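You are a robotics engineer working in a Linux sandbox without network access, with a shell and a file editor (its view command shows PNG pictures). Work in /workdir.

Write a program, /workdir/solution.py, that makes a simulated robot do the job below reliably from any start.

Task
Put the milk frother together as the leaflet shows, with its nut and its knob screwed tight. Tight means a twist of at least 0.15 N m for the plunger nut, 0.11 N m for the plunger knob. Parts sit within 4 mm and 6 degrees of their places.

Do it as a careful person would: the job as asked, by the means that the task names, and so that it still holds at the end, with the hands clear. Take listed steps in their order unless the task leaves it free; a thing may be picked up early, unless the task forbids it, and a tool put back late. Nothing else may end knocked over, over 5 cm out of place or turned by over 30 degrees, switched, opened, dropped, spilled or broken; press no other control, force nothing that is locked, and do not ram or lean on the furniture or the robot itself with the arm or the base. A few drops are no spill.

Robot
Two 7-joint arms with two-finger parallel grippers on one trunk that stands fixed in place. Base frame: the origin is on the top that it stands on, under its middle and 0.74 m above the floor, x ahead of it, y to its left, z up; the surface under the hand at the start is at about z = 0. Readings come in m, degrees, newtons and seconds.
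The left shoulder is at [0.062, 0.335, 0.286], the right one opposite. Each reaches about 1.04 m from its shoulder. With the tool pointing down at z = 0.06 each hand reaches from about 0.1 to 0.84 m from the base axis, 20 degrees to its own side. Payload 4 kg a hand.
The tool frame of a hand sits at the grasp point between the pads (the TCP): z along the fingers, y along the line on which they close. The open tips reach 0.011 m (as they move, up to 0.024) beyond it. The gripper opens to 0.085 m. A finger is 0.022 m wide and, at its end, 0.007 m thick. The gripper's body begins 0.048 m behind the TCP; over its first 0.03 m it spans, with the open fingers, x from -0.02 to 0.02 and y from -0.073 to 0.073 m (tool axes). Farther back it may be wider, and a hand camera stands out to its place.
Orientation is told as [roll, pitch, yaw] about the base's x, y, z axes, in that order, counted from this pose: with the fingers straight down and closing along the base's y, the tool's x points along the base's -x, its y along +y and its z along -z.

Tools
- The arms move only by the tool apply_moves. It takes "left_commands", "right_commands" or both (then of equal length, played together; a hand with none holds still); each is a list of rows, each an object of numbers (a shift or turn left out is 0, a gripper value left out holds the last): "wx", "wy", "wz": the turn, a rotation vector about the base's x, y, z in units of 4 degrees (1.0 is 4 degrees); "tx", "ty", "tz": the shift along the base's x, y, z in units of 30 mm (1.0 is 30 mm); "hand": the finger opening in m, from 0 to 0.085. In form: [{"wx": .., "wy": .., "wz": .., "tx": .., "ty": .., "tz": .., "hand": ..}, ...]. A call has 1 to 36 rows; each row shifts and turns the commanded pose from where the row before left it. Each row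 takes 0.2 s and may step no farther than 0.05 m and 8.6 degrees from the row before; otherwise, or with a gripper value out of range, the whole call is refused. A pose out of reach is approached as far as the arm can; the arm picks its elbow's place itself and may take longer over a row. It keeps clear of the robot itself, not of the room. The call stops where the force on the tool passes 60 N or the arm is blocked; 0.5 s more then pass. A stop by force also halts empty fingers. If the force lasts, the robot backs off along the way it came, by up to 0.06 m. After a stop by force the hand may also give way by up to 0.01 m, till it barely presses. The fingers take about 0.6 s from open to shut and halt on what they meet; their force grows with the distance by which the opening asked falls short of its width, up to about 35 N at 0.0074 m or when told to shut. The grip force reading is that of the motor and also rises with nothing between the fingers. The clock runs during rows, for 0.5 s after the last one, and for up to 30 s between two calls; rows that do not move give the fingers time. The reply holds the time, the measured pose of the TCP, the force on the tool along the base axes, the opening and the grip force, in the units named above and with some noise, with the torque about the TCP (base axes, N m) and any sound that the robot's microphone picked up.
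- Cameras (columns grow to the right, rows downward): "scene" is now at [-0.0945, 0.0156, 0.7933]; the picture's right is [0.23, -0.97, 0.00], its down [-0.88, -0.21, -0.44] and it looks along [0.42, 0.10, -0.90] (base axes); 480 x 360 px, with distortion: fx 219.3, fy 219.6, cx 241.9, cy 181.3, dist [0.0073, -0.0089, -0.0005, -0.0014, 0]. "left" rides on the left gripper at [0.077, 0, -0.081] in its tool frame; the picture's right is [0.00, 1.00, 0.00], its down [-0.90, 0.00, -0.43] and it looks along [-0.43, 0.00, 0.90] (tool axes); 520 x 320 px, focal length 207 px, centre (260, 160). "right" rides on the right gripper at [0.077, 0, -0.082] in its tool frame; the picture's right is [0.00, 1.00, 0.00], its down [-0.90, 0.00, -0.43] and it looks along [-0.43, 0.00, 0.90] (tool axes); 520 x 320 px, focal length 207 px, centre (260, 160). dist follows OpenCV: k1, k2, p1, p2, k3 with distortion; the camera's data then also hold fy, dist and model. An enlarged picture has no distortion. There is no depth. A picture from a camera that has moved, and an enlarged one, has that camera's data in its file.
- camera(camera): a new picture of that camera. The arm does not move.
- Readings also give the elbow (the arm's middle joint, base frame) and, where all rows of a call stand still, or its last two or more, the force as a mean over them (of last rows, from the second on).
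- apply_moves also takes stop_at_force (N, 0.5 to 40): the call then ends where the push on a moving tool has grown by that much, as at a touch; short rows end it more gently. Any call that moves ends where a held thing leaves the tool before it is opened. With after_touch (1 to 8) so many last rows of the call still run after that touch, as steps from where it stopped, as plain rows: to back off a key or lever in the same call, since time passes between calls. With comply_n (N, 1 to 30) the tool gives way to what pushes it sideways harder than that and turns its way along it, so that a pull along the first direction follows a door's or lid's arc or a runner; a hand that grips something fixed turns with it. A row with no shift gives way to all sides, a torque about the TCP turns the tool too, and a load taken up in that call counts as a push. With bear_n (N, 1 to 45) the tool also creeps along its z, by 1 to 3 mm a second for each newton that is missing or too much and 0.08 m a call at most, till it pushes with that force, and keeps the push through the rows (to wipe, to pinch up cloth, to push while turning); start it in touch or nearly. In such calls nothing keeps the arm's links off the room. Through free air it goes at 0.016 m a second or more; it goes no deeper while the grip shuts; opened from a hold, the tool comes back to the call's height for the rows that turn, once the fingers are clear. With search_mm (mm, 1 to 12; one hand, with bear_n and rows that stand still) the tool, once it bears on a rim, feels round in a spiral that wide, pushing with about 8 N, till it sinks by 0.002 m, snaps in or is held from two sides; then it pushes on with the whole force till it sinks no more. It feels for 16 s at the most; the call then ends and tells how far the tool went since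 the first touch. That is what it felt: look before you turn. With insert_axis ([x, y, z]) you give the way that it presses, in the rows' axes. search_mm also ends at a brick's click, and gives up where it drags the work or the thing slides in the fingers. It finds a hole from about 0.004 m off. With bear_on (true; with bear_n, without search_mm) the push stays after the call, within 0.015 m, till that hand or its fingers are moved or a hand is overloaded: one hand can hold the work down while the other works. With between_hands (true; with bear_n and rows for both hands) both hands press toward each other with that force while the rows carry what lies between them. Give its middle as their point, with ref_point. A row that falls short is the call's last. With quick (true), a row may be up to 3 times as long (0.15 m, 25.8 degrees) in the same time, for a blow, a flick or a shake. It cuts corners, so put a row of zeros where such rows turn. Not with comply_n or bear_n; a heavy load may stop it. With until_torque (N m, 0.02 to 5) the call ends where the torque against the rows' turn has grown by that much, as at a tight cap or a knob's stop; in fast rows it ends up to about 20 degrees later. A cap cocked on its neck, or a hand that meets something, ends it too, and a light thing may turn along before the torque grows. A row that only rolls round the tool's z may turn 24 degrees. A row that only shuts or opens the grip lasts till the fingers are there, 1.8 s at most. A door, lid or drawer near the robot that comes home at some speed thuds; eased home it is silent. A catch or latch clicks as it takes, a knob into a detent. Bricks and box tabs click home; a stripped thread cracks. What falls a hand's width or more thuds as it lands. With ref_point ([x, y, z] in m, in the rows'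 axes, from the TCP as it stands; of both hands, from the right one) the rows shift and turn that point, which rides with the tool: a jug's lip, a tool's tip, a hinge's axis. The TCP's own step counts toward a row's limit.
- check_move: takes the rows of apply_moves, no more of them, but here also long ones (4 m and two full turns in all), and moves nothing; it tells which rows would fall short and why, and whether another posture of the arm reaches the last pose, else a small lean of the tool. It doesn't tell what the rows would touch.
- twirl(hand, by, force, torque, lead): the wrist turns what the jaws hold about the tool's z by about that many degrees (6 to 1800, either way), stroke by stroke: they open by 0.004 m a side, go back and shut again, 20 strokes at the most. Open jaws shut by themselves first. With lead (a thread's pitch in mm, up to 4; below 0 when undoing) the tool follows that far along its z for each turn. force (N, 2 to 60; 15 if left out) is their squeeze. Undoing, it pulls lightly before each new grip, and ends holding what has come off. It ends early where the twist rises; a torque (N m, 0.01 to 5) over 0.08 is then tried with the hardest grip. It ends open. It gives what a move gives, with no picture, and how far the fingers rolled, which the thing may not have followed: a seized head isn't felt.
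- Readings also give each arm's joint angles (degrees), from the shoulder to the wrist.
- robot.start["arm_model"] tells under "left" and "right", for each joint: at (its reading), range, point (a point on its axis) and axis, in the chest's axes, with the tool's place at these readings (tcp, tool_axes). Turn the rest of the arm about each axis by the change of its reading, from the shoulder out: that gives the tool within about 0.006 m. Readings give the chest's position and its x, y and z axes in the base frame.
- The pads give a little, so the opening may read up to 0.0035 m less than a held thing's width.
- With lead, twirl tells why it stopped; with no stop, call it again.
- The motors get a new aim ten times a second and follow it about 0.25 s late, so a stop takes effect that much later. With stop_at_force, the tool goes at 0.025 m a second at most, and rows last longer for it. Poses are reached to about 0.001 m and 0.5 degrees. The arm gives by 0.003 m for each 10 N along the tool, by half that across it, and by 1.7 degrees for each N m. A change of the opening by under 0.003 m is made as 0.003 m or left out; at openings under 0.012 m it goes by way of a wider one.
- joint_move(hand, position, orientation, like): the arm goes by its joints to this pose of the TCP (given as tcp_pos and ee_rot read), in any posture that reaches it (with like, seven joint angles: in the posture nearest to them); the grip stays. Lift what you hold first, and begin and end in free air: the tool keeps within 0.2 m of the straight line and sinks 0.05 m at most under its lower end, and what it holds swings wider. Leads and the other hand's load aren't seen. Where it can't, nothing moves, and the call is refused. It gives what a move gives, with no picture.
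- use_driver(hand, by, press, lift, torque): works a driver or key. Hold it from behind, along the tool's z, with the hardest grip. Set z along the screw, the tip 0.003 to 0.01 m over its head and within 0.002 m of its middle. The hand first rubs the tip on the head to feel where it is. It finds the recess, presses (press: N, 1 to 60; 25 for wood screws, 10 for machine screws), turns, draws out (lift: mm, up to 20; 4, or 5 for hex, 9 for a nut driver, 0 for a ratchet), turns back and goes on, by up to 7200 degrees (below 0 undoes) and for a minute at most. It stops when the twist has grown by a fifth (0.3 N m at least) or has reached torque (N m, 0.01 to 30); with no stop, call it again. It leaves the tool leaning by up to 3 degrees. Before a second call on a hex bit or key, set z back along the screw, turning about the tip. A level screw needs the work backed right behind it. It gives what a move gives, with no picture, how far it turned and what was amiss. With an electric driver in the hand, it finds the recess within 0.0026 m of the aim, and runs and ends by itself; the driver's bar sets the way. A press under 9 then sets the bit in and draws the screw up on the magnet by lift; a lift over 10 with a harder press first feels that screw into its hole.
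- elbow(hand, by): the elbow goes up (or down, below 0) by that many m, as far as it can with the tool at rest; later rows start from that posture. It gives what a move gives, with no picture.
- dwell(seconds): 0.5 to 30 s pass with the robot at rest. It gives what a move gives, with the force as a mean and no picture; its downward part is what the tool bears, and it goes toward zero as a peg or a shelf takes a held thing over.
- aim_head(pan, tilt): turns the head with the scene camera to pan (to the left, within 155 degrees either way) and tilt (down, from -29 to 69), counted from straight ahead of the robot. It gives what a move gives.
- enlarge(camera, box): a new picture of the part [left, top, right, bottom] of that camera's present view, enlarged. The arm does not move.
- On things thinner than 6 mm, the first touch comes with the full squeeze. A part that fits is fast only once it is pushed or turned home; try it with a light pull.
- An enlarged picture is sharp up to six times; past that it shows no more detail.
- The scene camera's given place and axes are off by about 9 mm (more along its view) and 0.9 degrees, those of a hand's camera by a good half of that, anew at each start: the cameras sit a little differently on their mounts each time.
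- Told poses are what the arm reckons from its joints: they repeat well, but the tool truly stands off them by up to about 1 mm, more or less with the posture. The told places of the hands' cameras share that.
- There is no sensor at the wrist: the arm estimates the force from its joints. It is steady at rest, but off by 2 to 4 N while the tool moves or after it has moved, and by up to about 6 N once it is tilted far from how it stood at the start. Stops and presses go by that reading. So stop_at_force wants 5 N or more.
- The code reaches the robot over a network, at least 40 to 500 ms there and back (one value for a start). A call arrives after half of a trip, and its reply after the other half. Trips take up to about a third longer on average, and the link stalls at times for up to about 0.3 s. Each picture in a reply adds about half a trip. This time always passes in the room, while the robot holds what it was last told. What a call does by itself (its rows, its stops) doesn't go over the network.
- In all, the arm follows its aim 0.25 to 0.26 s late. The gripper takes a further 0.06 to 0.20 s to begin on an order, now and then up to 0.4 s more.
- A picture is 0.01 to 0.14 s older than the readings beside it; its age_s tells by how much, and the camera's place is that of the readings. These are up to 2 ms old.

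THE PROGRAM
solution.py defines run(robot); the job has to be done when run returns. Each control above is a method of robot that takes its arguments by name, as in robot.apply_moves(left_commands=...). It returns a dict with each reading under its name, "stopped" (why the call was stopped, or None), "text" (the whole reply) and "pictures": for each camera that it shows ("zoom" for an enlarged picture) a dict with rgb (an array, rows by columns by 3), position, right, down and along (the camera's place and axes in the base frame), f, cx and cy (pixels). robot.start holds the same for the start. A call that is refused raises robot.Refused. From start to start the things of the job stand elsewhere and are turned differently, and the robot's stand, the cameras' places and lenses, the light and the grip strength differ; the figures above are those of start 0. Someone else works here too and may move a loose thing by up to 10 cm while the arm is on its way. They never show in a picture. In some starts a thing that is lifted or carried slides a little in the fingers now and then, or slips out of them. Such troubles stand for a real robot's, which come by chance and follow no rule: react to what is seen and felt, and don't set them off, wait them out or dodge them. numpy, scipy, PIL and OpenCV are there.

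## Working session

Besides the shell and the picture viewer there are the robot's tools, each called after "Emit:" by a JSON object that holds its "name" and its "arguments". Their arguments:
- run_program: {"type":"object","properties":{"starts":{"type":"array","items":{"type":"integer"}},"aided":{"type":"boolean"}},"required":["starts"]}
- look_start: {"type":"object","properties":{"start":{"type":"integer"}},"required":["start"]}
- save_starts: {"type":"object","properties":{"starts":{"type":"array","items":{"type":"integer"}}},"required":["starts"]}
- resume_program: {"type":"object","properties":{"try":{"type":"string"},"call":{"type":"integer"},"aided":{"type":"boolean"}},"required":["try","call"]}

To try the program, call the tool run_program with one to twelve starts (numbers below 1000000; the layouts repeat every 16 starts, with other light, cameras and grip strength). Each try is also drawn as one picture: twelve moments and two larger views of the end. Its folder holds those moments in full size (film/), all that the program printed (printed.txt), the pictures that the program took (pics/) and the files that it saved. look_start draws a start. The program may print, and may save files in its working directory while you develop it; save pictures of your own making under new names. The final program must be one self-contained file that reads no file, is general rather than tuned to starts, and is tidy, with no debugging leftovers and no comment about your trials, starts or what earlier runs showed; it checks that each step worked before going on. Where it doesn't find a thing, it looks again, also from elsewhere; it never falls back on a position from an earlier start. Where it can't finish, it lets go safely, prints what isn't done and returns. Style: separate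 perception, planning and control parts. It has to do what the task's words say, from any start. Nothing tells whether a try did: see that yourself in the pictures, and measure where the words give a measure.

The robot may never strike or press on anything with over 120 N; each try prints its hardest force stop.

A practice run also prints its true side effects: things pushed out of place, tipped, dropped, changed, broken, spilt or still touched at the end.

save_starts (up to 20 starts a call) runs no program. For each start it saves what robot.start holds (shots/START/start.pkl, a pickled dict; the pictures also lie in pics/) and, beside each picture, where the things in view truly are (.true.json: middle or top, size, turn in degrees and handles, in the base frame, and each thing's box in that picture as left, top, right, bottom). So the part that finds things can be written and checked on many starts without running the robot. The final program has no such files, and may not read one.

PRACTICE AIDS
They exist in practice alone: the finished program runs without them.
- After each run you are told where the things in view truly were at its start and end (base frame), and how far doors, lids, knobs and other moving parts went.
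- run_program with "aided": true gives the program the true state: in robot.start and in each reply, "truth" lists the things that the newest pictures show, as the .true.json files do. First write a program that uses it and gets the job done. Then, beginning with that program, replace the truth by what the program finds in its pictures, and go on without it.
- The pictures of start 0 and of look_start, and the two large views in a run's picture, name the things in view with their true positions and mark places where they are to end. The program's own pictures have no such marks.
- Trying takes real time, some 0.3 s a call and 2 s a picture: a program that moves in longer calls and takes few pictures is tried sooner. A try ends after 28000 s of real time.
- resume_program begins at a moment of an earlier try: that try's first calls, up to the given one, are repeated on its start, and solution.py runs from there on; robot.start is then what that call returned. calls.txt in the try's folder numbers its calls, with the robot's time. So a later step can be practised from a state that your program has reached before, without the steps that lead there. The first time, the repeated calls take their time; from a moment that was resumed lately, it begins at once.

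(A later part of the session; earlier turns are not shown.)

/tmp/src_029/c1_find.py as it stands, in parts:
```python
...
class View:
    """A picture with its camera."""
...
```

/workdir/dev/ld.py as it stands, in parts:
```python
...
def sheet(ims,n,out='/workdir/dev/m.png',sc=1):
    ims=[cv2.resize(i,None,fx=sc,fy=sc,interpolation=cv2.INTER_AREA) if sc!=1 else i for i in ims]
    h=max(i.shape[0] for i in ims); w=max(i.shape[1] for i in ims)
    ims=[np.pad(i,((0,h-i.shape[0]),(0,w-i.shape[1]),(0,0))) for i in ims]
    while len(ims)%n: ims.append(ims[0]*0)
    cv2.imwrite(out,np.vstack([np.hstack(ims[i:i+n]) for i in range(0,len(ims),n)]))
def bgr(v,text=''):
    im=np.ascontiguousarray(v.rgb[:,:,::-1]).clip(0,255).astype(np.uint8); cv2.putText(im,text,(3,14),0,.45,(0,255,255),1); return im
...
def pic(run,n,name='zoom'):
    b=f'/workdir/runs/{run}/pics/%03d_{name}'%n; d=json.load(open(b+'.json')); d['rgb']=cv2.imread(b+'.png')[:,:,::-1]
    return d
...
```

```bash
cd /workdir && cat dev/trace.py dev/inject.py dev/build.sh dev/tr.sh; for r in runs/030_start*; do echo == $r; cat $r/printed.txt | head -20; done
```

```text
# ---- development trace (never part of the final program)
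import time as _time, traceback as _tb, pickle as _pickle
np.set_printoptions(precision=4, suppress=True, linewidth=200)
_TN = {'frother jug': JUG, 'plunger': PLUNGER, 'coarse sieve': COARSE, 'fine sieve': FINE, 'sieve spacer': SPACER,
       'frother lid': LID, 'plunger nut': NUT, 'plunger knob': KNOB}
_S = dict(n=0, t=0.0, depth=0, truth={}, f=None, pics=[], link=None, seen=set())


def _log(*a):
    if _S['f'] is None:
        _S['f'] = open('trace.txt', 'w')
    print('%4d %6.1f ' % (_S['n'], _S['t']) + '  ' * _S['depth'] + ' '.join(str(x) for x in a), file=_S['f'], flush=True)


def _pose(T):
    return '%s tilt %.1f' % ((origin(T) * 1000).round(1), angle(T[:3, 2], UP))


def _brief(x):
    if isinstance(x, np.ndarray):
        return _pose(x) if x.shape == (4, 4) else str((x * 1000).round(1)) if x.shape == (3,) else 'array%s' % (x.shape,)
    if isinstance(x, (float, np.floating)):
        return '%.4g' % x
    if isinstance(x, (tuple, list)):
        return '(' + ', '.join(_brief(y) for y in x) + ')'
    if isinstance(x, Arm):
        return x.side
    if isinstance(x, Part):
        return 'rod end' if x is ROD_END else x.name
    if isinstance(x, Plan):
        return 'Plan(%s %.0f %s%s)' % (x.side, x.cost, x.joints.round(), '' if x.via is None else ' via')
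    if isinstance(x, (str, bool, int, np.bool_)) or x is None:
        return str(x)
    return '.'


_call = Link.call


def _traced_call(self, control, **k):
    r = _call(self, control, **k)
    _S['n'] += 1
    _S['t'] = r.get('time', _S['t'])
    _S['link'] = self
    tr = r.get('truth')
    if tr:
        for t in (tr['things'] if isinstance(tr, dict) else tr):
            if 'yaw' not in t or 'centre' not in t:
                continue
            old = _S['truth'].get(t['name'])
            _S['truth'][t['name']] = t
            if old is None or length(np.array(old['centre']) - t['centre']) > 0.0015 or abs(old['yaw'] - t['yaw']) > 1.5:
                _log('      * truth', t['name'], t['centre'], t['yaw'], t['size'])
    if r.get('stopped') or r.get('sound') or 'sound' in r.get('text', '').lower():
        side = next((s for s in SIDES if s + '_commands' in k), k.get('hand', 'left'))
        _log('   ! stopped:', r.get('stopped'), '| z %.4f' % r[side + '_tcp_pos'][2], 'F', r[side + '_wrist_force'],
             [l for l in r['text'].split('\n') if 'sound' in l.lower()])
    return r


Link.call = _traced_call


def _wrap(cls, name, quiet=False):
    f = getattr(cls, name)

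    def g(self, *a, **k):
        if not quiet:
            _log('>', name, *[_brief(x) for x in a])
        _S['depth'] += 1
        t0 = _time.process_time()
        try:
            r = f(self, *a, **k)
        except Trouble as e:
            _log('TROUBLE', e)
            raise
        finally:
            _S['depth'] -= 1
        if isinstance(self, Arm):
            _log('.', name, self.side, *[_brief(x) for x in a[-1:]], '->', _brief(r), '| at', _pose(self.pose), 'open %.4f' % self.opening,
                 'grip', self.reading('grip_force'), 'F', self.reading('wrist_force'), 'Tz', self.reading('torque')[2], 'q', self.joints.round())
        elif r is not None or quiet:
            _log('<', name, *([_brief(x) for x in a] if quiet else []), '->', _brief(r), 'cpu %.1f' % (_time.process_time() - t0))
        return r
    setattr(cls, name, g)


for _n in [n for n in vars(Job) if not n.startswith('_') and n not in ('steps', 'well_held', 'best_pick', 'grip_nut') and callable(getattr(Job, n))]:
    _wrap(Job, _n)
for _n in [n for n in vars(Lookout) if n.startswith(('see_', 'inspect', 'visit', 'lose', 'check_lead', 'calibrate', 'doubt', 'survey', 'glance', 'nut_gap', 'in_place', 'peer'))]:
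    _wrap(Lookout, _n)
for _n in ('go', 'touch', 'swing', 'grip', 'spin', 'upthrust', 'twist'):
    _wrap(Arm, _n, True)
for _n in ('rest', 'workplace'):
    _wrap(Planner, _n, True)
_start = Rig.start


def _traced_start(self, plan, task):
    _log('start', task, _brief(plan))
    return _start(self, plan, task)


Rig.start = _traced_start
_glance = Lookout.glance


def _traced_glance(self, *a):
    _glance(self, *a)
    _log('     leads', {n: [(round(float(s), 2), (m[:2] * 1000).round().astype(int).tolist()) for s, m in sorted(l, key=lambda x: -x[0])[:2]]
                        for n, l in self.leads.items()})


Lookout.glance = _traced_glance


def _overlay(view, part, place, score, hidden=None):
    im = np.ascontiguousarray(view.rgb[:, :, ::-1]).clip(0, 255).astype(np.uint8)
    points, _, seen = outline(part, place, view.eye)
    if hidden is not None:
        seen = seen & ~hidden(points)
    for p in view.project(points[seen]):
        if np.abs(p).max() < 5000:
            cv2.circle(im, (int(p[0] * 16), int(p[1] * 16)), 16, (255, 0, 255), -1, cv2.LINE_AA, 4)
    cv2.putText(im, '%d %s %.2f' % (_S['n'], _brief(part), score), (3, 18), 0, .6, (0, 255, 255), 1)
    k = 0
    while (_S['n'], k) in _S['seen']:
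        k += 1
    _S['seen'].add((_S['n'], k))
    _S.setdefault('ims', []).append(cv2.resize(im, (390, 240), interpolation=cv2.INTER_AREA))


def _true(name):
    t = next((t for n, t in _S['truth'].items() if _TN.get(n) == name), None)
    return 'truth centre %s yaw %s' % (t['centre'], t['yaw']) if t else ''


_lying, _held, _standing, _rim = lying_place, held_place, standing_place, fit_rim


def lying_place(view, name, middle):
    place, score = _lying(view, name, middle)
    _log('  lying', name, _pose(place), 'score %.2f' % score, _true(name))
    _overlay(view, PARTS[name], place, score)
    return place, score


def held_place(view, part, place, tool, opening):
    found, score = _held(view, part, place, tool, opening)
    _log('  held', _brief(part), _pose(found), 'in tool', _pose(np.linalg.inv(tool) @ found), 'moved',
         ((origin(found) - origin(place)) * 1000).round(1), 'score %.2f' % score, _true(_brief(part)))
    _overlay(view, part, found, score, behind_fingers(tool, opening, view.eye))
    return found, score


def standing_place(views, part, foot, across, along, hidden=None):
    found, score = _standing(views, part, foot, across, along, hidden)
    _log('  standing', _brief(part), _brief(found), 'moved', _brief(found - foot), 'score %.2f' % score,
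         _true(PLUNGER if part is ROD_END else _brief(part)))
    for view in views:
        _overlay(view, part, upright(found), score, hidden)
    return found, score


def fit_rim(views, middles, play):
    mount, rim, share = _rim(views, middles, play)
    _log('  rim', _brief(rim), 'share %.2f' % share, 'mount', _brief(origin(mount)), _true(JUG))
    return mount, rim, share


_run = run


def run(robot):
    try:
        _run(robot)
    except Exception:
        _log(_tb.format_exc())
        print(_tb.format_exc()[-900:])
    ims = _S.get('ims', [])
    for first in range(0, len(ims), 20):
        page = ims[first:first + 20]
        page += [page[0] * 0] * (-len(page) % 4)
        cv2.imwrite('fits%d.jpg' % (first // 20), np.vstack([np.hstack(page[i:i + 4]) for i in range(0, len(page), 4)]))
    print('calls', _S['n'], 'time', _S['t'], 'cpu %.0f' % _time.process_time(), 'MB', __import__('resource').getrusage(0).ru_maxrss >> 10)


# ---- development only: parts are toppled on purpose, to practise the recovery
import os as _os, re as _re
_m = _re.search(r'start(\d+)', _os.getcwd())
_INJECT = {INJECT}.get(int(_m.group(1)) if _m else -1)
_pick, _grasps = Job.pick, grasps


def _topple(self, name, sides):
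    global grasps, _INJECT
    what, lean, tilt, stop = _INJECT
    _INJECT = None

    def only(part, place, floor):
        t, l, s = _grasps(part, place, floor)
        return t[l == lean], l[l == lean], s[l == lean]
    grasps = only
    arm, plan = self.approach(name, sides)
    grasps = _grasps
    self.take(arm, name, self.scene.things[name], plan.stations)
    part, tool = self.held, np.linalg.inv(self.grasp)
    spots = self.planner.free_spots(0.15)[:8]
    frames = rotation(np.array([tilt])[:, None] * (unit(np.cross(UP, tool[:3, 2])) if lean else tool[:3, 1] * [[1], [-1]]))
    places = pose(spots[:, None] - lowest(part, frames[..., 2])[:, None] * UP, frames)
    tools = spun_round(places @ tool, origin(places), 20)
    plan = self.planner.cheapest([arm.side], [raised(tools, name), tools, raised(backed(tools, READY), name)], 0,
                                 held_balls(part, self.grasp), (name,))
    self.rig.begin(plan, 'topple it')
    arm.go(shifted(plan.stations[1], 0.004 * UP), step=0.015)
    arm.grip(0.085)
    arm.go(backed(arm.pose, 0.07), plan.stations[2])
    _S['stop'] = stop
    raise Trouble('toppled on purpose')


def _injected_pick(self, name, sides):
    if _INJECT and _INJECT[0] == name and (name != LOADED or 'tight' in _S):
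        _topple(self, name, sides)
    return _pick(self, name, sides)


Job.pick = _injected_pick
_attempt, _tight = Job.attempt, Job.turn_nut_tight


def _noted_tight(self, *a):
    _tight(self, *a)
    _S['tight'] = True


Job.turn_nut_tight = _noted_tight
_let_go = Job.let_go


def _counted_let_go(self):
    _let_go(self)
    if _S.get('stop') == 'pictures':
        self.lookout.scan()
        t = _S['truth']['plunger']['centre']
        for k in range(4):
            arm = self.lookout.visit(np.array(t) * FLAT + 0.06 * heading(90.0 * k), (0.33, 0.24, 0.24, 0.2)[k])
            if arm:
                arm.camera.look(np.array(t), 0.2)
        raise RuntimeError('enough')


Job.let_go = _counted_let_go
_attempt = Job.attempt


def _stopping_attempt(self, task, step):
    done = _attempt(self, task, step)
    if _S.get('stop') == 'step':
        raise RuntimeError('enough')
    return done


Job.attempt = _stopping_attempt
#!/bin/bash
# build solution.py; with "trace" the development trace is appended; a second argument lists toppling tests
cd /workdir; cat src/*.py > solution.py; if [ "$1" = trace ]; then cat dev/trace.py >> solution.py; fi
if [ -n "$2" ]; then sed "s/{INJECT}/{$2}/" dev/inject.py >> solution.py; fi
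python -m py_compile solution.py && rm -rf __pycache__; wc -l solution.py
#!/bin/bash
# dev/tr.sh RUN FROM TO [pattern]: compact view of a trace
awk -v a=${2:-0} -v b=${3:-99999} '$1>=a && $1<=b' runs/$1/trace.txt | grep -vE "leads|> (glance|check_grasp|see_grasp|see_rod|see_jug|see_from|tool_for|release|inspect|nut_gap|see_on)|< (see_rod|see_grasp|tool_for|see_jug|go_to|pick|see_from|inspect)" | grep -E "${4:-.}" | sed -E 's/ +/ /g; s/\[ /[/g; s/ \]/]/g; s/-> None //; s/stopped in row ([0-9]+) .*as the tool got/row \1 force/; s/\.([],\ ])/\1/g' | cut -c1-${W:-190}
== runs/030_start46
The frother is put together.
calls 512 time 975.5 cpu 64 MB 394
== runs/030_start49
Trying to put the coarse sieve on the rod: no way was found to topple it
Trying to put the coarse sieve on the rod: the hand missed the coarse sieve
The frother is put together.
calls 575 time 1112.5 cpu 87 MB 389
== runs/030_start51
Trying to put the plunger into the jug: the plunger is not in the hand as it should be
the left arm was stopped: stopped in row 3 (left hand): the force on the tool passed its limit at 60 N (the readings are from after the stop); the commanded pose is now the measured one
The frother is put together.
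calls 545 time 1051.5 cpu 68 MB 408
== runs/030_start52
Trying to put the plunger into the jug: toppled on purpose
Traceback (most recent call last):
  File "solution.py", line 2187, in run
    _run(robot)
    ~~~~^^^^^^^
  File "solution.py", line 2007, in run
    while steps and job.attempt(*steps[0]):
                    ~~~~~~~~~~~^^^^^^^^^^^
  File "solution.py", line 2269, in _stopping_attempt
    done = _attempt(self, task, step)
  File "solution.py", line 2084, in g
    r = f(self, *a, **k)
  File "solution.py", line 1992, in attempt
    self.let_go()
    ~~~~~~~~~~~^^
  File "solution.py", line 2261, in _counted_let_go
    raise RuntimeError('enough')
RuntimeError: enough

calls 72 time 123.2 cpu 15 MB 438
```

```bash
cd /workdir && W=230 dev/tr.sh 030_start51 35 100
```

```text
 35 62.3  swing right [291.5 -54.3 360] tilt 180.0 | at [290.9 -54.6 360.2] tilt 179.8 open 0.0851 grip 0.0 F [1.6 -0.7 -0.8] Tz -0.08 q [47 6 -3 90 0 84 130]
 35 62.3 start reach the plunger Plan(left 2 [21 11 0 94 0 75 -81])
 36 64.9  swing left [417.2 190.5 310] tilt 180.0 | at [417.3 190.4 310.2] tilt 179.9 open 0.0851 grip 0.0 F [-4 -0.1 1.1] Tz 0.15 q [21 11 -0 94 0 76 -82]
 37 66.5  grip left 0.026 | at [417.3 190.3 310] tilt 179.9 open 0.0255 grip 0.0 F [-3.6 -0.1 1.2] Tz 0.15 q [21 11 -0 94 0 75 -82]
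 39 68.8  go left [417.2 190.5 241] tilt 180.0 | at [417.2 190.7 241.2] tilt 179.9 open 0.0255 grip 0.1 F [-3.5 -0.8 2.8] Tz -0.04 q [21 14 -0 103 0 63 -81]
 40 68.8 lying plunger [404.2 189.5 10] tilt 0.0 score 0.72 truth centre [0.406, 0.19, 0.085] yaw -132.0
 40 68.8 < approach -> (left, Plan(left 1 [22 9 0 96 0 75 -82])) cpu 1.2
 40 68.8 > take left plunger [404.2 189.5 10] tilt 0.0 array(3, 4, 4)
 43 73.9  go left [404.2 189.5 171] tilt 180.0 | at [404.5 189.8 171] tilt 179.9 open 0.0255 grip 0.1 F [-3.4 -1.8 0.5] Tz -0.08 q [22 18 -0 112 0 49 -82]
 44 76.0  touch left 0.003 -> False | at [403.2 189.8 155.5] tilt 179.6 open 0.0255 grip 0.1 F [-3.1 0.4 2.1] Tz 0.09 q [22 20 -0 113 0 47 -82]
 45 77.5 * truth plunger [0.404, 0.191, 0.085] -132.0 [0.066, 0.066, 0.15]
 45 77.5  grip left 0 | at [403.2 189.8 155.3] tilt 179.6 open 0.0057 grip 28.5 F [-2.7 0.4 2.1] Tz 0.11 q [22 20 -0 113 0 47 -82]
 46 80.6 * truth plunger [0.404, 0.191, 0.214] -134.0 [0.066, 0.066, 0.15]
 46 80.6  go left [404.2 189.5 310] tilt 180.0 | at [404 189.8 310.7] tilt 179.9 open 0.0049 grip 27.4 F [-4.1 -0.8 0.9] Tz -0.02 q [22 9 -0 96 -0 75 -82]
 47 80.6 held plunger [409.3 195.3 165.7] tilt 8.2 in tool [7.7 1.9 144.9] tilt 171.7 moved [3.6 6 0.3] score 0.22 truth centre [0.404, 0.191, 0.214] yaw -134.0
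 47 80.6 TROUBLE the plunger is not in the hand as it should be
 47 80.6 TROUBLE the plunger is not in the hand as it should be
 47 80.6 TROUBLE the plunger is not in the hand as it should be
 47 80.6 TROUBLE the plunger is not in the hand as it should be
 47 80.6 > let_go
 48 82.6  go left [404 189.8 310.7] tilt 179.9 | at [404 189.9 310.5] tilt 179.9 open 0.0049 grip 27.5 F [-4 -0.9 0.8] Tz -0.01 q [22 9 -0 96 -0 75 -82]
 48 82.6 > set_down
 48 82.6 start put the plunger down Plan(left 0 [23 10 0 95 -0 75 -83])
 49 84.1 * truth plunger [0.404, 0.185, 0.213] -134.0 [0.066, 0.066, 0.15]
 49 84.1  go left [403.4 184.4 310] tilt 179.6 | at [403.5 184.4 309.8] tilt 179.9 open 0.0049 grip 27.3 F [-4.7 -2.7 -0.6] Tz -0.03 q [22 10 -0 95 -0 75 -83]
 49 84.1  swing left [403.4 184.4 310] tilt 179.6 | at [403.5 184.4 309.8] tilt 179.9 open 0.0049 grip 27.3 F [-4.7 -2.7 -0.6] Tz -0.03 q [22 10 -0 95 -0 75 -83]
 50 87.1 * truth plunger [0.405, 0.185, 0.086] -135.0 [0.066, 0.066, 0.15]
 51 88.4 * truth plunger [0.404, 0.186, 0.088] -135.0 [0.066, 0.066, 0.15]
 51 88.4 ! stopped: stopped in row 3 (left hand): the force on the tool passed its limit at 60 N (the readings are from after the stop); the commanded pose is now the measured one | z 0.1740 F [-3.7, 0.5, -0.3] []
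 51 88.4 TROUBLE the left arm was stopped: stopped in row 3 (left hand): the force on the tool passed its limit at 60 N (the readings are from after the stop); the commanded pose is now the measured one
 51 88.4 TROUBLE the left arm was stopped: stopped in row 3 (left hand): the force on the tool passed its limit at 60 N (the readings are from after the stop); the commanded pose is now the measured one
 52 89.6 * truth plunger [0.404, 0.185, 0.085] -135.0 [0.066, 0.066, 0.15]
 52 89.6  grip left 0.0173 | at [403.9 184 174.5] tilt 179.7 open 0.0167 grip 0.1 F [-3.4 -0.7 0.8] Tz -0.04 q [23 18 -0 111 0 51 -83]
 53 91.3  go left [404.3 183.8 259.5] tilt 179.7 | at [403.9 183.9 259.6] tilt 179.7 open 0.0167 grip 0.0 F [-3.1 -0.5 1.9] Tz 0.03 q [23 12 -0 102 0 66 -83]
 53 91.3 > lose plunger
 53 91.3 > peer
 53 91.3 < rest left array(374, 4) -> Plan(left 2 [10 -6 0 102 0 84 -70]) cpu 0.2
 53 91.3 start make room Plan(left 2 [10 -6 0 102 0 84 -70])
 54 93.5  swing left [326 283 360] tilt 180.0 | at [326 283.1 359.7] tilt 179.9 open 0.0167 grip 0.1 F [-3.6 -2.7 1.2] Tz -0.1 q [9 -6 -1 102 -0 84 -70]
 54 93.5 start look into the jug Plan(right 1 [53 27 0 77 -0 76 127])
 55 95.4  swing right [355.4 67.3 274] tilt 180.0 | at [355.6 67.6 273.9] tilt 179.7 open 0.0851 grip 0.1 F [1.1 -1.1 -1.6] Tz -0.09 q [54 27 1 77 -0 76 127]
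 56 95.4 rim [320.7 107.4 115] share 0.62 mount [-0 0 -0] truth centre [0.308, 0.12, 0.063] yaw 43.0
 56 95.4 < peer -> right cpu 0.4
 56 95.4 > in_place right plunger
 57 95.4 standing rod end [315.5 104.4 14] moved [-5.2 -2.9 -0] score 0.23 truth centre [0.404, 0.185, 0.085] yaw -135.0
 57 95.4 TROUBLE the tip of the rod is not in view
 57 95.4 TROUBLE the tip of the rod is not in view
 57 95.4 < in_place -> False cpu 0.1
 57 95.4 < rest left array(34, 4) -> Plan(left 1 [10 -6 0 102 0 84 -70]) cpu 0.2
 57 95.4 start rest Plan(left 1 [10 -6 0 102 0 84 -70])
 58 97.7  go left [326 283 360] tilt 180.0 | at [325.9 283.2 359.8] tilt 179.9 open 0.0167 grip 0.1 F [-3.3 -2.4 2.2] Tz -0.12 q [9 -6 -1 102 -0 84 -70]
 58 97.7  swing left [326 283 360] tilt 180.0 | at [325.9 283.2 359.8] tilt 179.9 open 0.0167 grip 0.1 F [-3.3 -2.4 2.2] Tz -0.12 q [9 -6 -1 102 -0 84 -70]
 58 97.7 < rest right array(34, 4) -> Plan(right 1 [50 6 0 90 -0 84 130]) cpu 0.1
 58 97.7 start rest Plan(right 1 [50 6 0 90 -0 84 130])
 59 99.7  swing right [291.5 -54.3 360] tilt 180.0 | at [291.7 -54.4 360.2] tilt 180.0 open 0.0851 grip 0.0 F [2.5 -1.7 1.1] Tz -0.12 q [49 6 -0 90 0 84 130]
 59 99.7 > fit plunger .
 59 99.7 > pick plunger (left, right)
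 59 99.7 > approach plunger (left, right)
 62 99.7 > check_lead plunger
 62 99.7 > visit [416.4 185.3 0]
 62 99.7 start look round Plan(left 1 [28 7 0 95 0 78 -58])
 63 105.8  swing left [373.1 160.3 330] tilt 180.0 | at [373.1 159.6 330] tilt 179.7 open 0.0167 grip 0.0 F [-1.1 1.3 2.5] Tz -0.03 q [28 7 -0 95 0 78 -59]
 64 105.8 < visit -> left cpu 0.7
 64 105.8 start reach the plunger Plan(left 0 [23 9 0 96 0 75 -53])
 65 109.2  go left [403.4 184.3 310] tilt 180.0 | at [403.1 185.2 309.6] tilt 179.6 open 0.0167 grip 0.0 F [-4.2 -0.4 2.7] Tz -0.07 q [24 9 2 96 -1 75 -52]
 65 109.2  swing left [403.4 184.3 310] tilt 180.0 | at [403.1 185.2 309.6] tilt 179.6 open 0.0167 grip 0.0 F [-4.2 -0.4 2.7] Tz -0.07 q [24 9 2 96 -1 75 -52]
 66 110.3  grip left 0.026 | at [402.9 185 309.7] tilt 179.6 open 0.0258 grip 0.0 F [-4.1 -0.3 2.7] Tz -0.08 q [24 9 2 96 -1 75 -52]
 68 112.6  go left [403.4 184.3 241] tilt 180.0 | at [403.6 184.6 241.1] tilt 179.6 open 0.0258 grip 0.1 F [-2.7 0.1 1.7] Tz 0.03 q [24 13 2 105 -0 62 -52]
 69 112.6 lying plunger [403 184.8 10] tilt 0.0 score 0.74 truth centre [0.404, 0.185, 0.085] yaw -135.0
 69 112.6 < approach -> (left, Plan(left 1 [23 9 0 96 0 75 -53])) cpu 5.6
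 69 112.6 > take left plunger [403 184.8 10] tilt 0.0 array(3, 4, 4)
 72 118.6  go left [403 184.8 171] tilt 180.0 | at [403 184.9 170.8] tilt 179.9 open 0.0258 grip 0.1 F [-2.6 1 0.8] Tz 0.14 q [24 19 2 112 -1 50 -52]
 73 120.5  touch left 0.003 -> False | at [402.6 184.8 156] tilt 179.9 open 0.0258 grip 0.1 F [-3.4 -2.8 3.5] Tz -0.01 q [24 20 2 113 -1 47 -52]
 74 121.9  grip left 0 | at [402.7 184.9 156.2] tilt 179.9 open 0.0053 grip 28.1 F [-3.4 -2.5 3.7] Tz 0.0 q [24 20 2 113 -1 47 -52]
 75 125.1 * truth plunger [0.404, 0.185, 0.239] -135.0 [0.066, 0.066, 0.15]
 75 125.1  go left [403 184.8 310] tilt 180.0 | at [402.7 185.1 310.4] tilt 179.9 open 0.0053 grip 28.7 F [-2.1 -1 1.1] Tz -0.11 q [24 9 2 96 -0 75 -53]
 76 125.1 held plunger [402.7 185 164.8] tilt 0.0 in tool [0.2 0.3 145.6] tilt 179.9 moved [-0.2 -0 0.6] score 0.64 truth centre [0.404, 0.185, 0.239] yaw -135.0
 76 125.1 > into_jug left
 76 125.1 > go_to_jug plunger
 76 125.1 < rest right array(1020, 4) -> Plan(right 1 [50 -6 0 102 -0 84 130]) cpu 0.1
 76 125.1 start make room Plan(right 1 [50 -6 0 102 -0 84 130])
 77 127.6  swing right [233.7 -123.3 360] tilt 180.0 | at [233.5 -123.8 359.7] tilt 179.9 open 0.0851 grip 0.1 F [2.8 -0.8 -0.4] Tz -0.19 q [48 -6 -1 102 0 84 130]
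 77 127.6 start fit the plunger Plan(left 1 [39 -7 0 112 -0 76 -54])
 78 129.3 * truth plunger [0.253, 0.171, 0.244] -150.0 [0.066, 0.066, 0.15]
 78 129.3  swing left [251.9 171.2 315.2] tilt 179.9 | at [251.1 171.4 314.7] tilt 179.9 open 0.0053 grip 28.2 F [-3.8 -1.2 -0.3] Tz -0.06 q [37 -8 -2 112 -0 76 -54]
 79 129.3 rim [319.3 106.1 115] share 0.40 mount [-0 0 -0] truth centre [0.308, 0.12, 0.063] yaw 43.0
 80 129.3 held plunger [251.9 170.8 169] tilt 0.2 in tool [0.4 0.8 145.7] tilt 179.9 moved [0.2 -0.4 -0.1] score 0.54 truth centre [0.254, 0.171, 0.244] yaw -150.0
 81 132.8 * truth plunger [0.322, 0.106, 0.203] -150.0 [0.066, 0.066, 0.15]
 82 134.0 * truth plunger [0.32, 0.107, 0.202] -150.0 [0.066, 0.066, 0.15]
 83 135.2  go left [319 106.6 276.7] tilt 179.9 | at [319.1 106.8 276.9] tilt 179.9 open 0.0053 grip 28.4 F [-2.8 -2.2 1] Tz 0.01 q [38 7 -3 105 0 68 -56]
 84 140.5 * truth plunger [0.32, 0.106, 0.092] -150.0 [0.066, 0.066, 0.15]
 84 140.5  touch left 0.005 -> False | at [318.9 106.5 166.9] tilt 179.9 open 0.0053 grip 28.1 F [-2.3 0.5 1] Tz -0.03 q [38 16 -3 117 1 47 -57]
 85 142.4 * truth plunger [0.32, 0.106, 0.089] -150.0 [0.066, 0.066, 0.15]
 85 142.4 ! stopped: row 5 force | z 0.1636 F [-2.2, -1.9, 2.9] []
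 85 142.4  touch left [319 106.6 153.7] tilt 179.9 -> True | at [318.9 106.3 163.6] tilt 179.9 open 0.0053 grip 27.8 F [-2.2 -1.9 2.9] Tz 0.06 q [38 16 -3 118 1 46 -57]
 86 144.0  grip left 0.0173 | at [319 106.3 163.6] tilt 179.8 open 0.0167 grip 0.1 F [-2 -2.2 2.7] Tz 0.04 q [38 16 -3 118 1 46 -57]
 87 146.2  go left [275.3 135.4 274.1] tilt 179.9 | at [275 135.2 273.7] tilt 179.9 open 0.0167 grip 0.0 F [-1.4 -0.5 3.7] Tz 0.06 q [38 0 -4 113 0 67 -57]
 87 146.2 > in_place left plunger
 88 146.2 standing rod end [319.1 106 14] moved [-0.2 -0.1 -0] score 0.77 truth centre [0.32, 0.106, 0.089] yaw -150.0
 88 146.2 < in_place -> True cpu 0.1
 88 146.2 < attempt -> True cpu 10.6
 88 146.2 > attempt put the coarse sieve on the rod .
 88 146.2 > fit coarse sieve .
 88 146.2 > pick coarse sieve (left, right)
 88 146.2 > approach coarse sieve (left, right)
 88 146.2 start reach the coarse sieve Plan(left 2 [10 18 0 98 0 64 -85])
 89 149.9  swing left [463.4 258.3 240] tilt 180.0 | at [463.1 258.8 239.4] tilt 180.0 open 0.0167 grip 0.1 F [-4.3 -0.8 0.3] Tz 0.03 q [10 18 0 98 -0 64 -85]
 90 151.5  grip left 0.04 | at [463.1 258.7 239.7] tilt 179.9 open 0.0399 grip 0.1 F [-3.6 -1.4 0.5] Tz 0.02 q [10 18 0 99 -0 64 -85]
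 92 153.9  go left [463.4 258.3 124] tilt 180.0 | at [463.5 257.8 123.9] tilt 179.9 open 0.0399 grip 0.0 F [-4.7 -1.7 2.1] Tz -0.1 q [10 27 1 109 -0 44 -84]
 93 153.9 lying coarse sieve [464.1 256.7 10] tilt 0.0 score 0.70 truth centre [0.465, 0.257, 0.016] yaw -132.0
 93 153.9 < approach -> (left, Plan(left 1 [10 18 0 98 0 64 -85])) cpu 2.9
 93 153.9 > take left coarse sieve [464.1 256.7 10] tilt 0.0 array(3, 4, 4)
 96 160.5  go left [464.1 256.7 54] tilt 180.0 | at [464.5 256.3 53.9] tilt 179.9 open 0.0399 grip 0.1 F [-3.7 0.3 1.9] Tz 0.11 q [10 35 -0 112 0 32 -86]
 97 162.6  touch left 0.003 -> False | at [463.4 256.9 38.6] tilt 179.7 open 0.0399 grip 0.0 F [-2.1 -0.4 1] Tz 0.01 q [10 37 -0 113 1 29 -86]
 98 164.0 * truth coarse sieve [0.464, 0.258, 0.016] -129.0 [0.068, 0.068, 0.011]
 98 164.0  grip left 0 | at [463.5 257 39.1] tilt 179.6 open 0.0182 grip 29.7 F [-1.7 0.1 0.9] Tz 0.03 q [10 37 -0 113 1 29 -86]
 99 167.7 * truth coarse sieve [0.465, 0.257, 0.216] -128.0 [0.068, 0.068, 0.011]
 99 167.7  go left [464.1 256.7 240] tilt 180.0 | at [464.2 256.5 239.9] tilt 180.0 open 0.0182 grip 30.1 F [-5.1 -1.7 0.9] Tz -0.01 q [11 18 1 98 -0 64 -85]
 100 167.7 held coarse sieve [463.4 256.4 210.1] tilt 0.4 in tool [-0.3 -0.7 29.8] tilt 179.6 moved [-1.2 0.2 -0.7] score 0.65 truth centre [0.465, 0.257, 0.216] yaw -128.0
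 100 167.7 > onto_rod left
 100 167.7 > start_on_rod left
 100 167.7 > go_to_jug coarse sieve
 100 167.7 start fit the coarse sieve Plan(left 2 [42 -0 0 113 0 67 -57])
```

```bash
cd /workdir && grep -n "topple" runs/030_start49/trace.txt | head; grep -n "missed" runs/030_start49/trace.txt
```

```text
143:  69  110.7     start topple it None
144:  69  110.7     TROUBLE no way was found to topple it
184:  85  146.2         TROUBLE the hand missed the coarse sieve
185:  85  146.2       TROUBLE the hand missed the coarse sieve
186:  85  146.2     TROUBLE the hand missed the coarse sieve
```

```bash
cd /workdir && W=230 dev/tr.sh 030_start49 58 110
```

```text
 58 89.4 standing rod end [218.1 29.1 14] moved [0.3 0.1 -0] score 0.71 truth centre [0.218, 0.028, 0.089] yaw -90.0
 58 89.4 < in_place -> True cpu 0.1
 58 89.4 < attempt -> True cpu 6.7
 58 89.4 > attempt put the coarse sieve on the rod .
 58 89.4 > fit coarse sieve .
 58 89.4 > approach coarse sieve (left, right)
 58 89.4 < rest left array(646, 4) -> Plan(left 2 [-15 6 0 90 0 84 -45]) cpu 0.1
 58 89.4 start make room Plan(left 2 [-15 6 0 90 0 84 -45])
 59 92.8  swing left [407.7 423.1 360] tilt 180.0 | at [407.5 423.2 359.4] tilt 179.6 open 0.0852 grip 0.0 F [1.3 -0.8 -0.4] Tz -0.04 q [-15 7 0 90 -0 84 -45]
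 59 92.8 start reach the coarse sieve Plan(right 17 [46 44 0 63 -34 84 111])
 60 95.4  swing right [320.1 186.4 240] tilt 145.0 | at [320.4 186.6 239.8] tilt 144.9 open 0.0168 grip 0.1 F [-1.2 0.9 -1.2] Tz 0.07 q [45 45 -1 62 -33 84 111]
 61 96.5  grip right 0.04 | at [320.3 186.3 240.1] tilt 144.9 open 0.0400 grip 0.0 F [-1.5 1.3 -1.1] Tz 0.01 q [45 44 -1 63 -33 84 111]
 63 99.1  go right [320.1 186.4 110.6] tilt 145.0 | at [320 186.3 110.3] tilt 145.2 open 0.0400 grip 0.1 F [-1.6 1.5 -0.5] Tz 0.01 q [45 53 -2 71 -34 69 120]
 64 99.1 lying coarse sieve [269.5 214.1 10] tilt 0.0 score 0.77 truth centre [0.27, 0.213, 0.016] yaw -90.0
 64 99.1 < approach -> (right, Plan(right 15 [46 44 0 63 -34 84 111])) cpu 2.7
 64 99.1 > take right coarse sieve [269.5 214.1 10] tilt 0.0 array(3, 4, 4)
 65 103.3  go right [284.8 205.2 53.3] tilt 145.0 | at [284.9 205.2 53.5] tilt 145.2 open 0.0400 grip 0.0 F [0.6 1 -1.7] Tz 0.14 q [48 57 -4 75 -37 60 122]
 66 105.4  touch right 0.003 -> False | at [277 209 41.2] tilt 144.9 open 0.0400 grip 0.1 F [0.2 -0.2 -1.1] Tz 0.07 q [48 58 -4 76 -37 59 122]
 67 106.8 * truth coarse sieve [0.27, 0.213, 0.016] -92.0 [0.068, 0.068, 0.011]
 67 106.8  grip right 0 | at [277.1 208.9 41.4] tilt 144.5 open 0.0188 grip 42.0 F [0.2 -0.3 -0.6] Tz 0.05 q [48 58 -5 76 -37 59 123]
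 68 110.7 * truth coarse sieve [0.312, 0.189, 0.214] -92.0 [0.068, 0.068, 0.011]
 68 110.7  go right [319.6 185.1 240] tilt 145.0 | at [319.4 185.4 239.7] tilt 144.9 open 0.0188 grip 43.0 F [0.1 -0.7 -1.2] Tz -0.09 q [45 44 -1 63 -34 84 111]
 69 110.7 held coarse sieve [311.9 189.9 208] tilt 0.6 in tool [-11.1 0.2 30.9] tilt 144.5 moved [0 -0.4 -0.2] score 0.67 truth centre [0.312, 0.189, 0.214] yaw -92.0
 69 110.7 start topple it None
 69 110.7 TROUBLE no way was found to topple it
 69 110.7 > let_go
 70 113.2  go right [319.4 185.4 240] tilt 144.9 | at [319.5 185.4 239.4] tilt 144.9 open 0.0188 grip 42.5 F [0.1 -0.8 -1.2] Tz -0.09 q [45 44 -1 63 -34 84 111]
 70 113.2 > set_down
 70 113.2 start put the coarse sieve down Plan(right 0 [50 43 0 67 -36 80 110])
 71 115.6 * truth coarse sieve [0.274, 0.209, 0.215] -92.0 [0.068, 0.068, 0.011]
 71 115.6  go right [280.3 205 240] tilt 144.5 | at [280.8 205.2 241] tilt 145.0 open 0.0188 grip 43.1 F [0.4 1.3 -1.5] Tz 0.09 q [49 43 -2 66 -34 80 108]
 71 115.6  swing right [280.3 205 240] tilt 144.5 | at [280.8 205.2 241] tilt 145.0 open 0.0188 grip 43.1 F [0.4 1.3 -1.5] Tz 0.09 q [49 43 -2 66 -34 80 108]
 72 119.2 * truth coarse sieve [0.273, 0.209, 0.027] -92.0 [0.068, 0.068, 0.011]
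 72 119.2  go right [280.3 205 53.6] tilt 144.5 | at [280.6 204.8 52.8] tilt 144.3 open 0.0188 grip 42.8 F [0.5 2.5 -1.5] Tz 0.32 q [48 57 -4 77 -38 60 124]
 73 122.4 * truth coarse sieve [0.274, 0.209, 0.016] -92.0 [0.068, 0.068, 0.011]
 73 122.4 ! stopped: row 12 force | z 0.0413 F [1.5, 2.1, -0.1] []
 73 122.4  touch right [280.3 205 37.6] tilt 144.5 -> True | at [281 205.6 41.3] tilt 144.6 open 0.0188 grip 42.4 F [1.5 2.1 -0.1] Tz 0.34 q [48 58 -4 76 -38 59 124]
 74 123.5  grip right 0.0308 | at [281 205.6 41.2] tilt 144.6 open 0.0304 grip 0.0 F [1.6 2.2 -0.8] Tz 0.35 q [48 58 -4 76 -38 59 124]
 75 126.2  go right [323.5 180.8 240] tilt 144.6 | at [323.6 181.1 241] tilt 144.6 open 0.0304 grip 0.1 F [0.4 0.7 -0.4] Tz 0.1 q [44 44 -2 63 -33 84 112]
 75 126.2 < rest left array(34, 4) -> Plan(left 0 [-15 6 0 90 0 84 -45]) cpu 0.2
 75 126.2 start rest Plan(left 0 [-15 6 0 90 0 84 -45])
 76 127.6  go left [407.7 423.1 360] tilt 180.0 | at [407.6 422.8 359.5] tilt 179.7 open 0.0852 grip 0.0 F [1.3 -0.9 -0.4] Tz -0.03 q [-15 7 0 90 -0 84 -45]
 76 127.6  swing left [407.7 423.1 360] tilt 180.0 | at [407.6 422.8 359.5] tilt 179.7 open 0.0852 grip 0.0 F [1.3 -0.9 -0.4] Tz -0.03 q [-15 7 0 90 -0 84 -45]
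 76 127.6 < rest right array(34, 4) -> Plan(right 2 [30 8 0 99 -0 73 90]) cpu 0.2
 76 127.6 start rest Plan(right 2 [30 8 0 99 -0 73 90])
 77 130.5  swing right [371.8 -150.1 300] tilt 180.0 | at [371.7 -150.6 300] tilt 179.9 open 0.0304 grip 0.1 F [-0.7 1.8 -0.4] Tz -0.01 q [32 8 2 99 -0 73 90]
 77 130.5 > fit coarse sieve .
 77 130.5 > pick coarse sieve (left, right)
 77 130.5 > approach coarse sieve (left, right)
 77 130.5 start reach the coarse sieve Plan(right 2 [68 40 0 60 -0 79 127])
 78 134.7  swing right [272.7 209.7 240] tilt 180.0 | at [272.7 209.6 240.1] tilt 179.9 open 0.0304 grip 0.0 F [-0.1 0.6 1.8] Tz 0.04 q [66 40 -4 60 2 80 125]
 79 135.8  grip right 0.04 | at [272.6 209.7 240] tilt 179.9 open 0.0404 grip 0.0 F [-0.2 0.7 1.8] Tz 0.05 q [66 40 -4 60 2 79 125]
 81 138.3  go right [272.7 209.7 124] tilt 180.0 | at [272.8 209.9 123.7] tilt 179.9 open 0.0404 grip 0.1 F [-1.1 -0.4 0.2] Tz 0.0 q [66 46 -4 72 3 63 125]
 82 138.3 lying coarse sieve [273.3 210.4 10] tilt 0.0 score 0.67 truth centre [0.274, 0.209, 0.016] yaw -92.0
 82 138.3 < approach -> (right, Plan(right 1 [68 40 0 60 -0 79 142])) cpu 3.7
 82 138.3 > take right coarse sieve [273.3 210.4 10] tilt 0.0 array(3, 4, 4)
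 83 142.8 * truth coarse sieve [0.187, 0.184, 0.016] -93.0 [0.068, 0.068, 0.011]
 83 142.8  go right [273.3 210.4 54] tilt 180.0 | at [273.3 210.5 54] tilt 179.7 open 0.0404 grip 0.0 F [-0.1 0.8 0.5] Tz 0.07 q [65 51 -6 75 6 54 137]
 84 144.9  touch right 0.003 -> False | at [273.2 210.7 39] tilt 179.8 open 0.0404 grip 0.1 F [-0.3 0.6 1.7] Tz 0.04 q [65 53 -6 75 6 52 137]
 85 146.2  grip right 0 | at [273.2 210.6 39.1] tilt 179.8 open 0.0000 grip 29.6 F [-0.3 0.2 1.7] Tz 0.02 q [65 53 -6 75 6 52 138]
 85 146.2 TROUBLE the hand missed the coarse sieve
 85 146.2 TROUBLE the hand missed the coarse sieve
 85 146.2 TROUBLE the hand missed the coarse sieve
 85 146.2 > let_go
 86 147.3  grip right 0.012 | at [273.2 210.7 39] tilt 179.8 open 0.0120 grip 0.0 F [-0.3 0.3 1.7] Tz 0.02 q [65 53 -6 75 6 52 138]
 87 149.9  go right [273.5 210.7 240] tilt 179.8 | at [273.4 210.1 240.8] tilt 179.9 open 0.0120 grip 0.0 F [-0.6 -0.4 0] Tz 0.04 q [64 41 -8 60 5 80 139]
 87 149.9 < rest left array(34, 4) -> Plan(left 1 [-15 6 0 90 0 84 -45]) cpu 0.2
 87 149.9 start rest Plan(left 1 [-15 6 0 90 0 84 -45])
 88 151.1  go left [407.7 423.1 360] tilt 180.0 | at [407.6 423.2 359.9] tilt 179.6 open 0.0852 grip 0.1 F [1.4 -0.1 0] Tz -0.02 q [-15 6 0 90 0 83 -45]
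 88 151.1  swing left [407.7 423.1 360] tilt 180.0 | at [407.6 423.2 359.9] tilt 179.6 open 0.0852 grip 0.1 F [1.4 -0.1 0] Tz -0.02 q [-15 6 0 90 0 83 -45]
 88 151.1 < rest right array(34, 4) -> Plan(right 2 [50 6 0 90 -0 84 130]) cpu 0.1
 88 151.1 start rest Plan(right 2 [50 6 0 90 -0 84 130])
 89 153.7  swing right [291.4 -54.3 360] tilt 180.0 | at [290.8 -54.6 360] tilt 179.7 open 0.0120 grip 0.0 F [0.1 0.3 0] Tz 0.06 q [48 6 -2 90 0 83 130]
 89 153.7 > fit coarse sieve .
 89 153.7 > pick coarse sieve (left, right)
 89 153.7 > approach coarse sieve (left, right)
 89 153.7 start reach the coarse sieve Plan(right 2 [68 40 0 60 -0 79 157])
 90 157.0  swing right [273.3 210.4 240] tilt 180.0 | at [273 211.1 239.4] tilt 179.7 open 0.0120 grip 0.0 F [-1.5 -0.4 0.8] Tz 0.08 q [66 41 -4 60 2 80 155]
 91 158.3  grip right 0.04 | at [273.6 210.4 239.7] tilt 179.8 open 0.0400 grip 0.1 F [-1 0.7 0.9] Tz 0.04 q [66 40 -4 60 2 80 155]
 92 158.3 start reach the coarse sieve Plan(right 5 [76 33 0 74 -0 73 119])
 93 162.4  swing right [187.3 184.4 240] tilt 180.0 | at [187.3 184.8 240.1] tilt 179.9 open 0.0400 grip 0.1 F [0.5 1.6 0.9] Tz 0.06 q [77 33 1 74 -1 74 119]
 94 163.3  grip right 0.04 | at [187.3 184.8 239.9] tilt 180.0 open 0.0400 grip 0.0 F [0.6 1.6 1] Tz 0.06 q [77 33 1 74 -1 74 119]
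 96 165.7  go right [187.3 184.4 124] tilt 180.0 | at [187.6 183.9 123.8] tilt 180.0 open 0.0400 grip 0.0 F [0.5 1.7 0.4] Tz 0.04 q [76 40 -1 84 1 56 119]
 97 165.7 lying coarse sieve [187.1 184.7 10] tilt 0.0 score 0.69 truth centre [0.187, 0.184, 0.016] yaw -93.0
 97 165.7 < approach -> (right, Plan(right 4 [76 33 0 74 -0 73 119])) cpu 3.9
 97 165.7 > take right coarse sieve [187.1 184.7 10] tilt 0.0 array(3, 4, 4)
 100 172.0  go right [187.1 184.7 54] tilt 180.0 | at [186.8 184 53.6] tilt 180.0 open 0.0400 grip 0.0 F [-0.9 -1.3 -0.3] Tz 0.08 q [76 46 -0 88 0 46 119]
 101 173.9  touch right 0.003 -> False | at [187 184.5 39.1] tilt 180.0 open 0.0400 grip 0.0 F [-0.4 -0.6 0.1] Tz 0.04 q [76 47 -0 88 0 45 119]
 102 175.5 * truth coarse sieve [0.187, 0.184, 0.016] -96.0 [0.068, 0.068, 0.011]
 102 175.5  grip right 0 | at [187 184.4 39.1] tilt 180.0 open 0.0188 grip 42.3 F [-0.5 -0.6 0.2] Tz 0.03 q [76 47 -0 88 0 45 119]
 103 179.2 * truth coarse sieve [0.187, 0.184, 0.216] -96.0 [0.068, 0.068, 0.011]
 103 179.2  go right [187.1 184.7 240] tilt 180.0 | at [186.9 184.5 239.8] tilt 180.0 open 0.0188 grip 42.2 F [0.2 0.1 -0.5] Tz -0.02 q [76 33 -1 74 0 73 119]
 104 179.2 held coarse sieve [187.1 185.3 210.5] tilt 0.0 in tool [-0.4 0.7 29.3] tilt 180.0 moved [0.1 0.5 -0.2] score 0.58 truth centre [0.187, 0.184, 0.216] yaw -96.0
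 104 179.2 > onto_rod right
 104 179.2 > start_on_rod right
 104 179.2 > go_to_jug coarse sieve
 104 179.2 start fit the coarse sieve Plan(right 1 [58 13 0 98 0 69 137])
 105 182.6 * truth coarse sieve [0.262, -0.002, 0.251] -96.0 [0.068, 0.068, 0.011]
 105 182.6  swing right [261.9 -0.7 274] tilt 180.0 | at [261.5 -1.3 274.3] tilt 180.0 open 0.0188 grip 42.7 F [0.3 0.6 -0.8] Tz 0.03 q [57 13 -1 98 0 69 136]
 106 182.6 rim [218 28.9 115] share 0.95 mount [-0 -0 0] truth centre [0.237, 0.028, 0.063] yaw -90.0
 107 182.6 standing rod end [218.2 29.3 14] moved [0.1 0.3 0] score 0.72 truth centre [0.218, 0.028, 0.089] yaw -90.0
 108 182.6 held coarse sieve [261.7 -0.1 244.7] tilt 0.0 in tool [-0.5 1.1 29.6] tilt 180.0 moved [0 0.4 -0.3] score 0.56 truth centre [0.262, -0.001, 0.25] yaw -96.0
 109 186.9 * truth coarse sieve [0.219, 0.028, 0.173] -96.0 [0.068, 0.068, 0.011]
```

```bash
cd /workdir && cat dev/ld.py; ls runs/030_start52/pics | grep zoom | grep png | tail -14; grep -n "truth plunger" runs/030_start52/trace.txt | tail -3; grep -l "truth coarse sieve .*0.068, 0.068" runs/029*/trace.txt | head -0; grep -H "nowhere\|Not done" runs/029*/printed.txt | head -20
```

```text
import glob,pickle,sys,time
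exec(''.join(open(f).read() for f in sorted(glob.glob('/workdir/src/[a-g]*.py')))+open('/workdir/dev/stub.py').read())
def recs(pattern='02[14]*'):
    for f in sorted(glob.glob(f'/workdir/runs/{pattern}/rec.pkl')): yield f.split('/')[-2],pickle.load(open(f,'rb'))
def truth_of(r):
    sc=Scene(); use_truth(sc,list(r['truth'].values())); return sc
def sheet(ims,n,out='/workdir/dev/m.png',sc=1):
    ims=[cv2.resize(i,None,fx=sc,fy=sc,interpolation=cv2.INTER_AREA) if sc!=1 else i for i in ims]
    h=max(i.shape[0] for i in ims); w=max(i.shape[1] for i in ims)
    ims=[np.pad(i,((0,h-i.shape[0]),(0,w-i.shape[1]),(0,0))) for i in ims]
    while len(ims)%n: ims.append(ims[0]*0)
    cv2.imwrite(out,np.vstack([np.hstack(ims[i:i+n]) for i in range(0,len(ims),n)]))
def bgr(v,text=''):
    im=np.ascontiguousarray(v.rgb[:,:,::-1]).clip(0,255).astype(np.uint8); cv2.putText(im,text,(3,14),0,.45,(0,255,255),1); return im
def dots(im,px,c=(255,0,255),r=1):
    for p in np.reshape(px,(-1,2)):
        if np.abs(p).max()<5000: cv2.circle(im,(int(round(p[0]*16)),int(round(p[1]*16))),int(r*16),c,-1,cv2.LINE_AA,4)
def mounts(name,rec):
    import os
    f=f'/tmp/mount_{name}.pkl'
    if os.path.exists(f): return pickle.load(open(f,'rb'))
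    M={}
    for side in('left','right'):
        cal=[r for r in rec if r['tag']=='cal' and r['cam']==side]
        if len(cal)<5: continue
        views=[View(r['picture']) for r in cal]; jug=truth_of(cal[0]).things[JUG]; tp=origin(jug)
        mid=[v.slide(sightings(v,JUG,table_grid(tp,.09))[0][1],.115) for v in views]
        m,c,sh=fit_rim(views,mid,np.repeat([5,.6],3)); M[side]=m
        views=[View(r['picture'],m) for r in cal]
        print(name,side,(origin(m)*1e3).round(1),((c-tp)*1e3).round(1),round(sh,2),[int((handle_bearing(v,c-.105*UP)-np.degrees(np.arctan2(jug[1,0],jug[0,0]))+180)%360-180) for v in [views]])
    pickle.dump(M,open(f,'wb')); return M
import json,re
def pic(run,n,name='zoom'):
    b=f'/workdir/runs/{run}/pics/%03d_{name}'%n; d=json.load(open(b+'.json')); d['rgb']=cv2.imread(b+'.png')[:,:,::-1]
    return d
def first_truth(run):
    T={}
    for l in open(f'/workdir/runs/{run}/trace.txt'):
        m=re.search(r'\* truth (.*?) (\[.*?\]) (\S+) (\[.*\])',l)
        if m and m.group(1) not in T: T[m.group(1)]=dict(name=m.group(1),centre=eval(m.group(2)),yaw=float(m.group(3)),size=eval(m.group(4)))
    return T
def zoom(run,call):
    calls=[int(l.split()[0]) for l in open(f'/workdir/runs/{run}/calls.txt') if l.split()[-1]=='enlarge']
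    pics=sorted(int(f.split('/')[-1].split('_')[0]) for f in glob.glob(f'/workdir/runs/{run}/pics/*_zoom.json'))
    return pic(run,pics[calls.index(call)])
def trace(run): return open(f'/workdir/runs/{run}/trace.txt').read().split('\n')
def vec(s): return np.array(s.split(),float)/1000
_M={}
def mounts_of(run):
    "the hand cameras' mounts, worked out again from the calibration pictures"
    if run not in _M:
        calls=[int(l.split()[0]) for l in open(f'/workdir/runs/{run}/calls.txt') if l.split()[-1]=='enlarge']; M={}; side=None
        for l in trace(run):
            m=re.search(r'> calibrate (\w+)',l)
            if m: side=m.group(1)
            m=re.search(r'^ *(\d+) .* rim \[(.*?)\] share',l)
            if m and side:
                k=calls.index(int(m.group(1))); views=[View(zoom(run,c)) for c in calls[k-4:k+1]]; rim=vec(m.group(2))
                mids=[([v.slide(s,rim[2]) for _,s in sightings(v,JUG,table_grid(rim,.07))]+[rim])[0] for v in views]
                M[side]=fit_rim(views,mids,np.repeat([5,.6],3))[0]; side=None
        _M[run]=M
    return _M[run]
def seen(run,call):
    "the view of that call, with its mount; the side is taken from the last trace line that names one"
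    side=None
    for l in trace(run):
        if l[:4].strip().isdigit() and int(l[:4])>=call: break
        m=re.search(r'> (?:see_\w+|inspect|nut_gap) (left|right)',l)
        if m: side=m.group(1)
    return View(zoom(run,call),mounts_of(run)[side])
058_zoom.png
067_zoom.png
068_zoom.png
072_zoom.png
073_zoom.png
074_zoom.png
077_zoom.png
078_zoom.png
080_zoom.png
081_zoom.png
084_zoom.png
085_zoom.png
089_zoom.png
090_zoom.png
80:  48   86.6             * truth plunger [0.233, 0.186, 0.274] 171.0 [0.066, 0.066, 0.15]
82:  49   90.2             * truth plunger [0.233, 0.186, 0.079] 171.0 [0.066, 0.066, 0.15]
84:  50   91.7             * truth plunger [0.242, 0.228, 0.023] 154.0 [0.066, 0.066, 0.15]
runs/029_start32/printed.txt:Not done: put the coarse sieve on the rod; put the spacer on the rod; put the fine sieve on the rod; put the nut on the rod; screw the nut tight; put the plunger back into the jug; put the lid on; put the knob on the rod; screw the knob tight
runs/029_start41/printed.txt:Not done: put the nut on the rod; screw the nut tight; put the plunger back into the jug; put the lid on; put the knob on the rod; screw the knob tight
runs/029_start42/printed.txt:Trying to screw the nut tight: the plunger with its sieves is nowhere to be seen
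runs/029_start42/printed.txt:Trying to screw the nut tight: the plunger with its sieves is nowhere to be seen
runs/029_start42/printed.txt:Trying to screw the nut tight: the plunger with its sieves is nowhere to be seen
runs/029_start42/printed.txt:Trying to screw the nut tight: the plunger with its sieves is nowhere to be seen
runs/029_start42/printed.txt:Trying to screw the nut tight: the plunger with its sieves is nowhere to be seen
runs/029_start42/printed.txt:Not done: screw the nut tight; put the plunger back into the jug; put the lid on; put the knob on the rod; screw the knob tight
runs/029_start45/printed.txt:Trying to put the spacer on the rod: the spacer is nowhere to be seen
runs/029_start45/printed.txt:Trying to put the spacer on the rod: the spacer is nowhere to be seen
runs/029_start45/printed.txt:Trying to put the spacer on the rod: the spacer is nowhere to be seen
runs/029_start45/printed.txt:Trying to put the spacer on the rod: the spacer is nowhere to be seen
runs/029_start45/printed.txt:Trying to put the spacer on the rod: the spacer is nowhere to be seen
runs/029_start45/printed.txt:Not done: put the spacer on the rod; put the fine sieve on the rod; put the nut on the rod; screw the nut tight; put the plunger back into the jug; put the lid on; put the knob on the rod; screw the knob tight
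```

```bash
cd /workdir && cat > /tmp/v1.py <<'E'
exec(open('/workdir/dev/ld.py').read())
run='030_start52'
ims=[]
for n in (72,73,74,77,78,80,81,84,85,89,90):
    v=View(pic(run,n)); ims.append(bgr(v,str(n)))
sheet(ims,3)
E
python /tmp/v1.py
```

```text
(no output)
```

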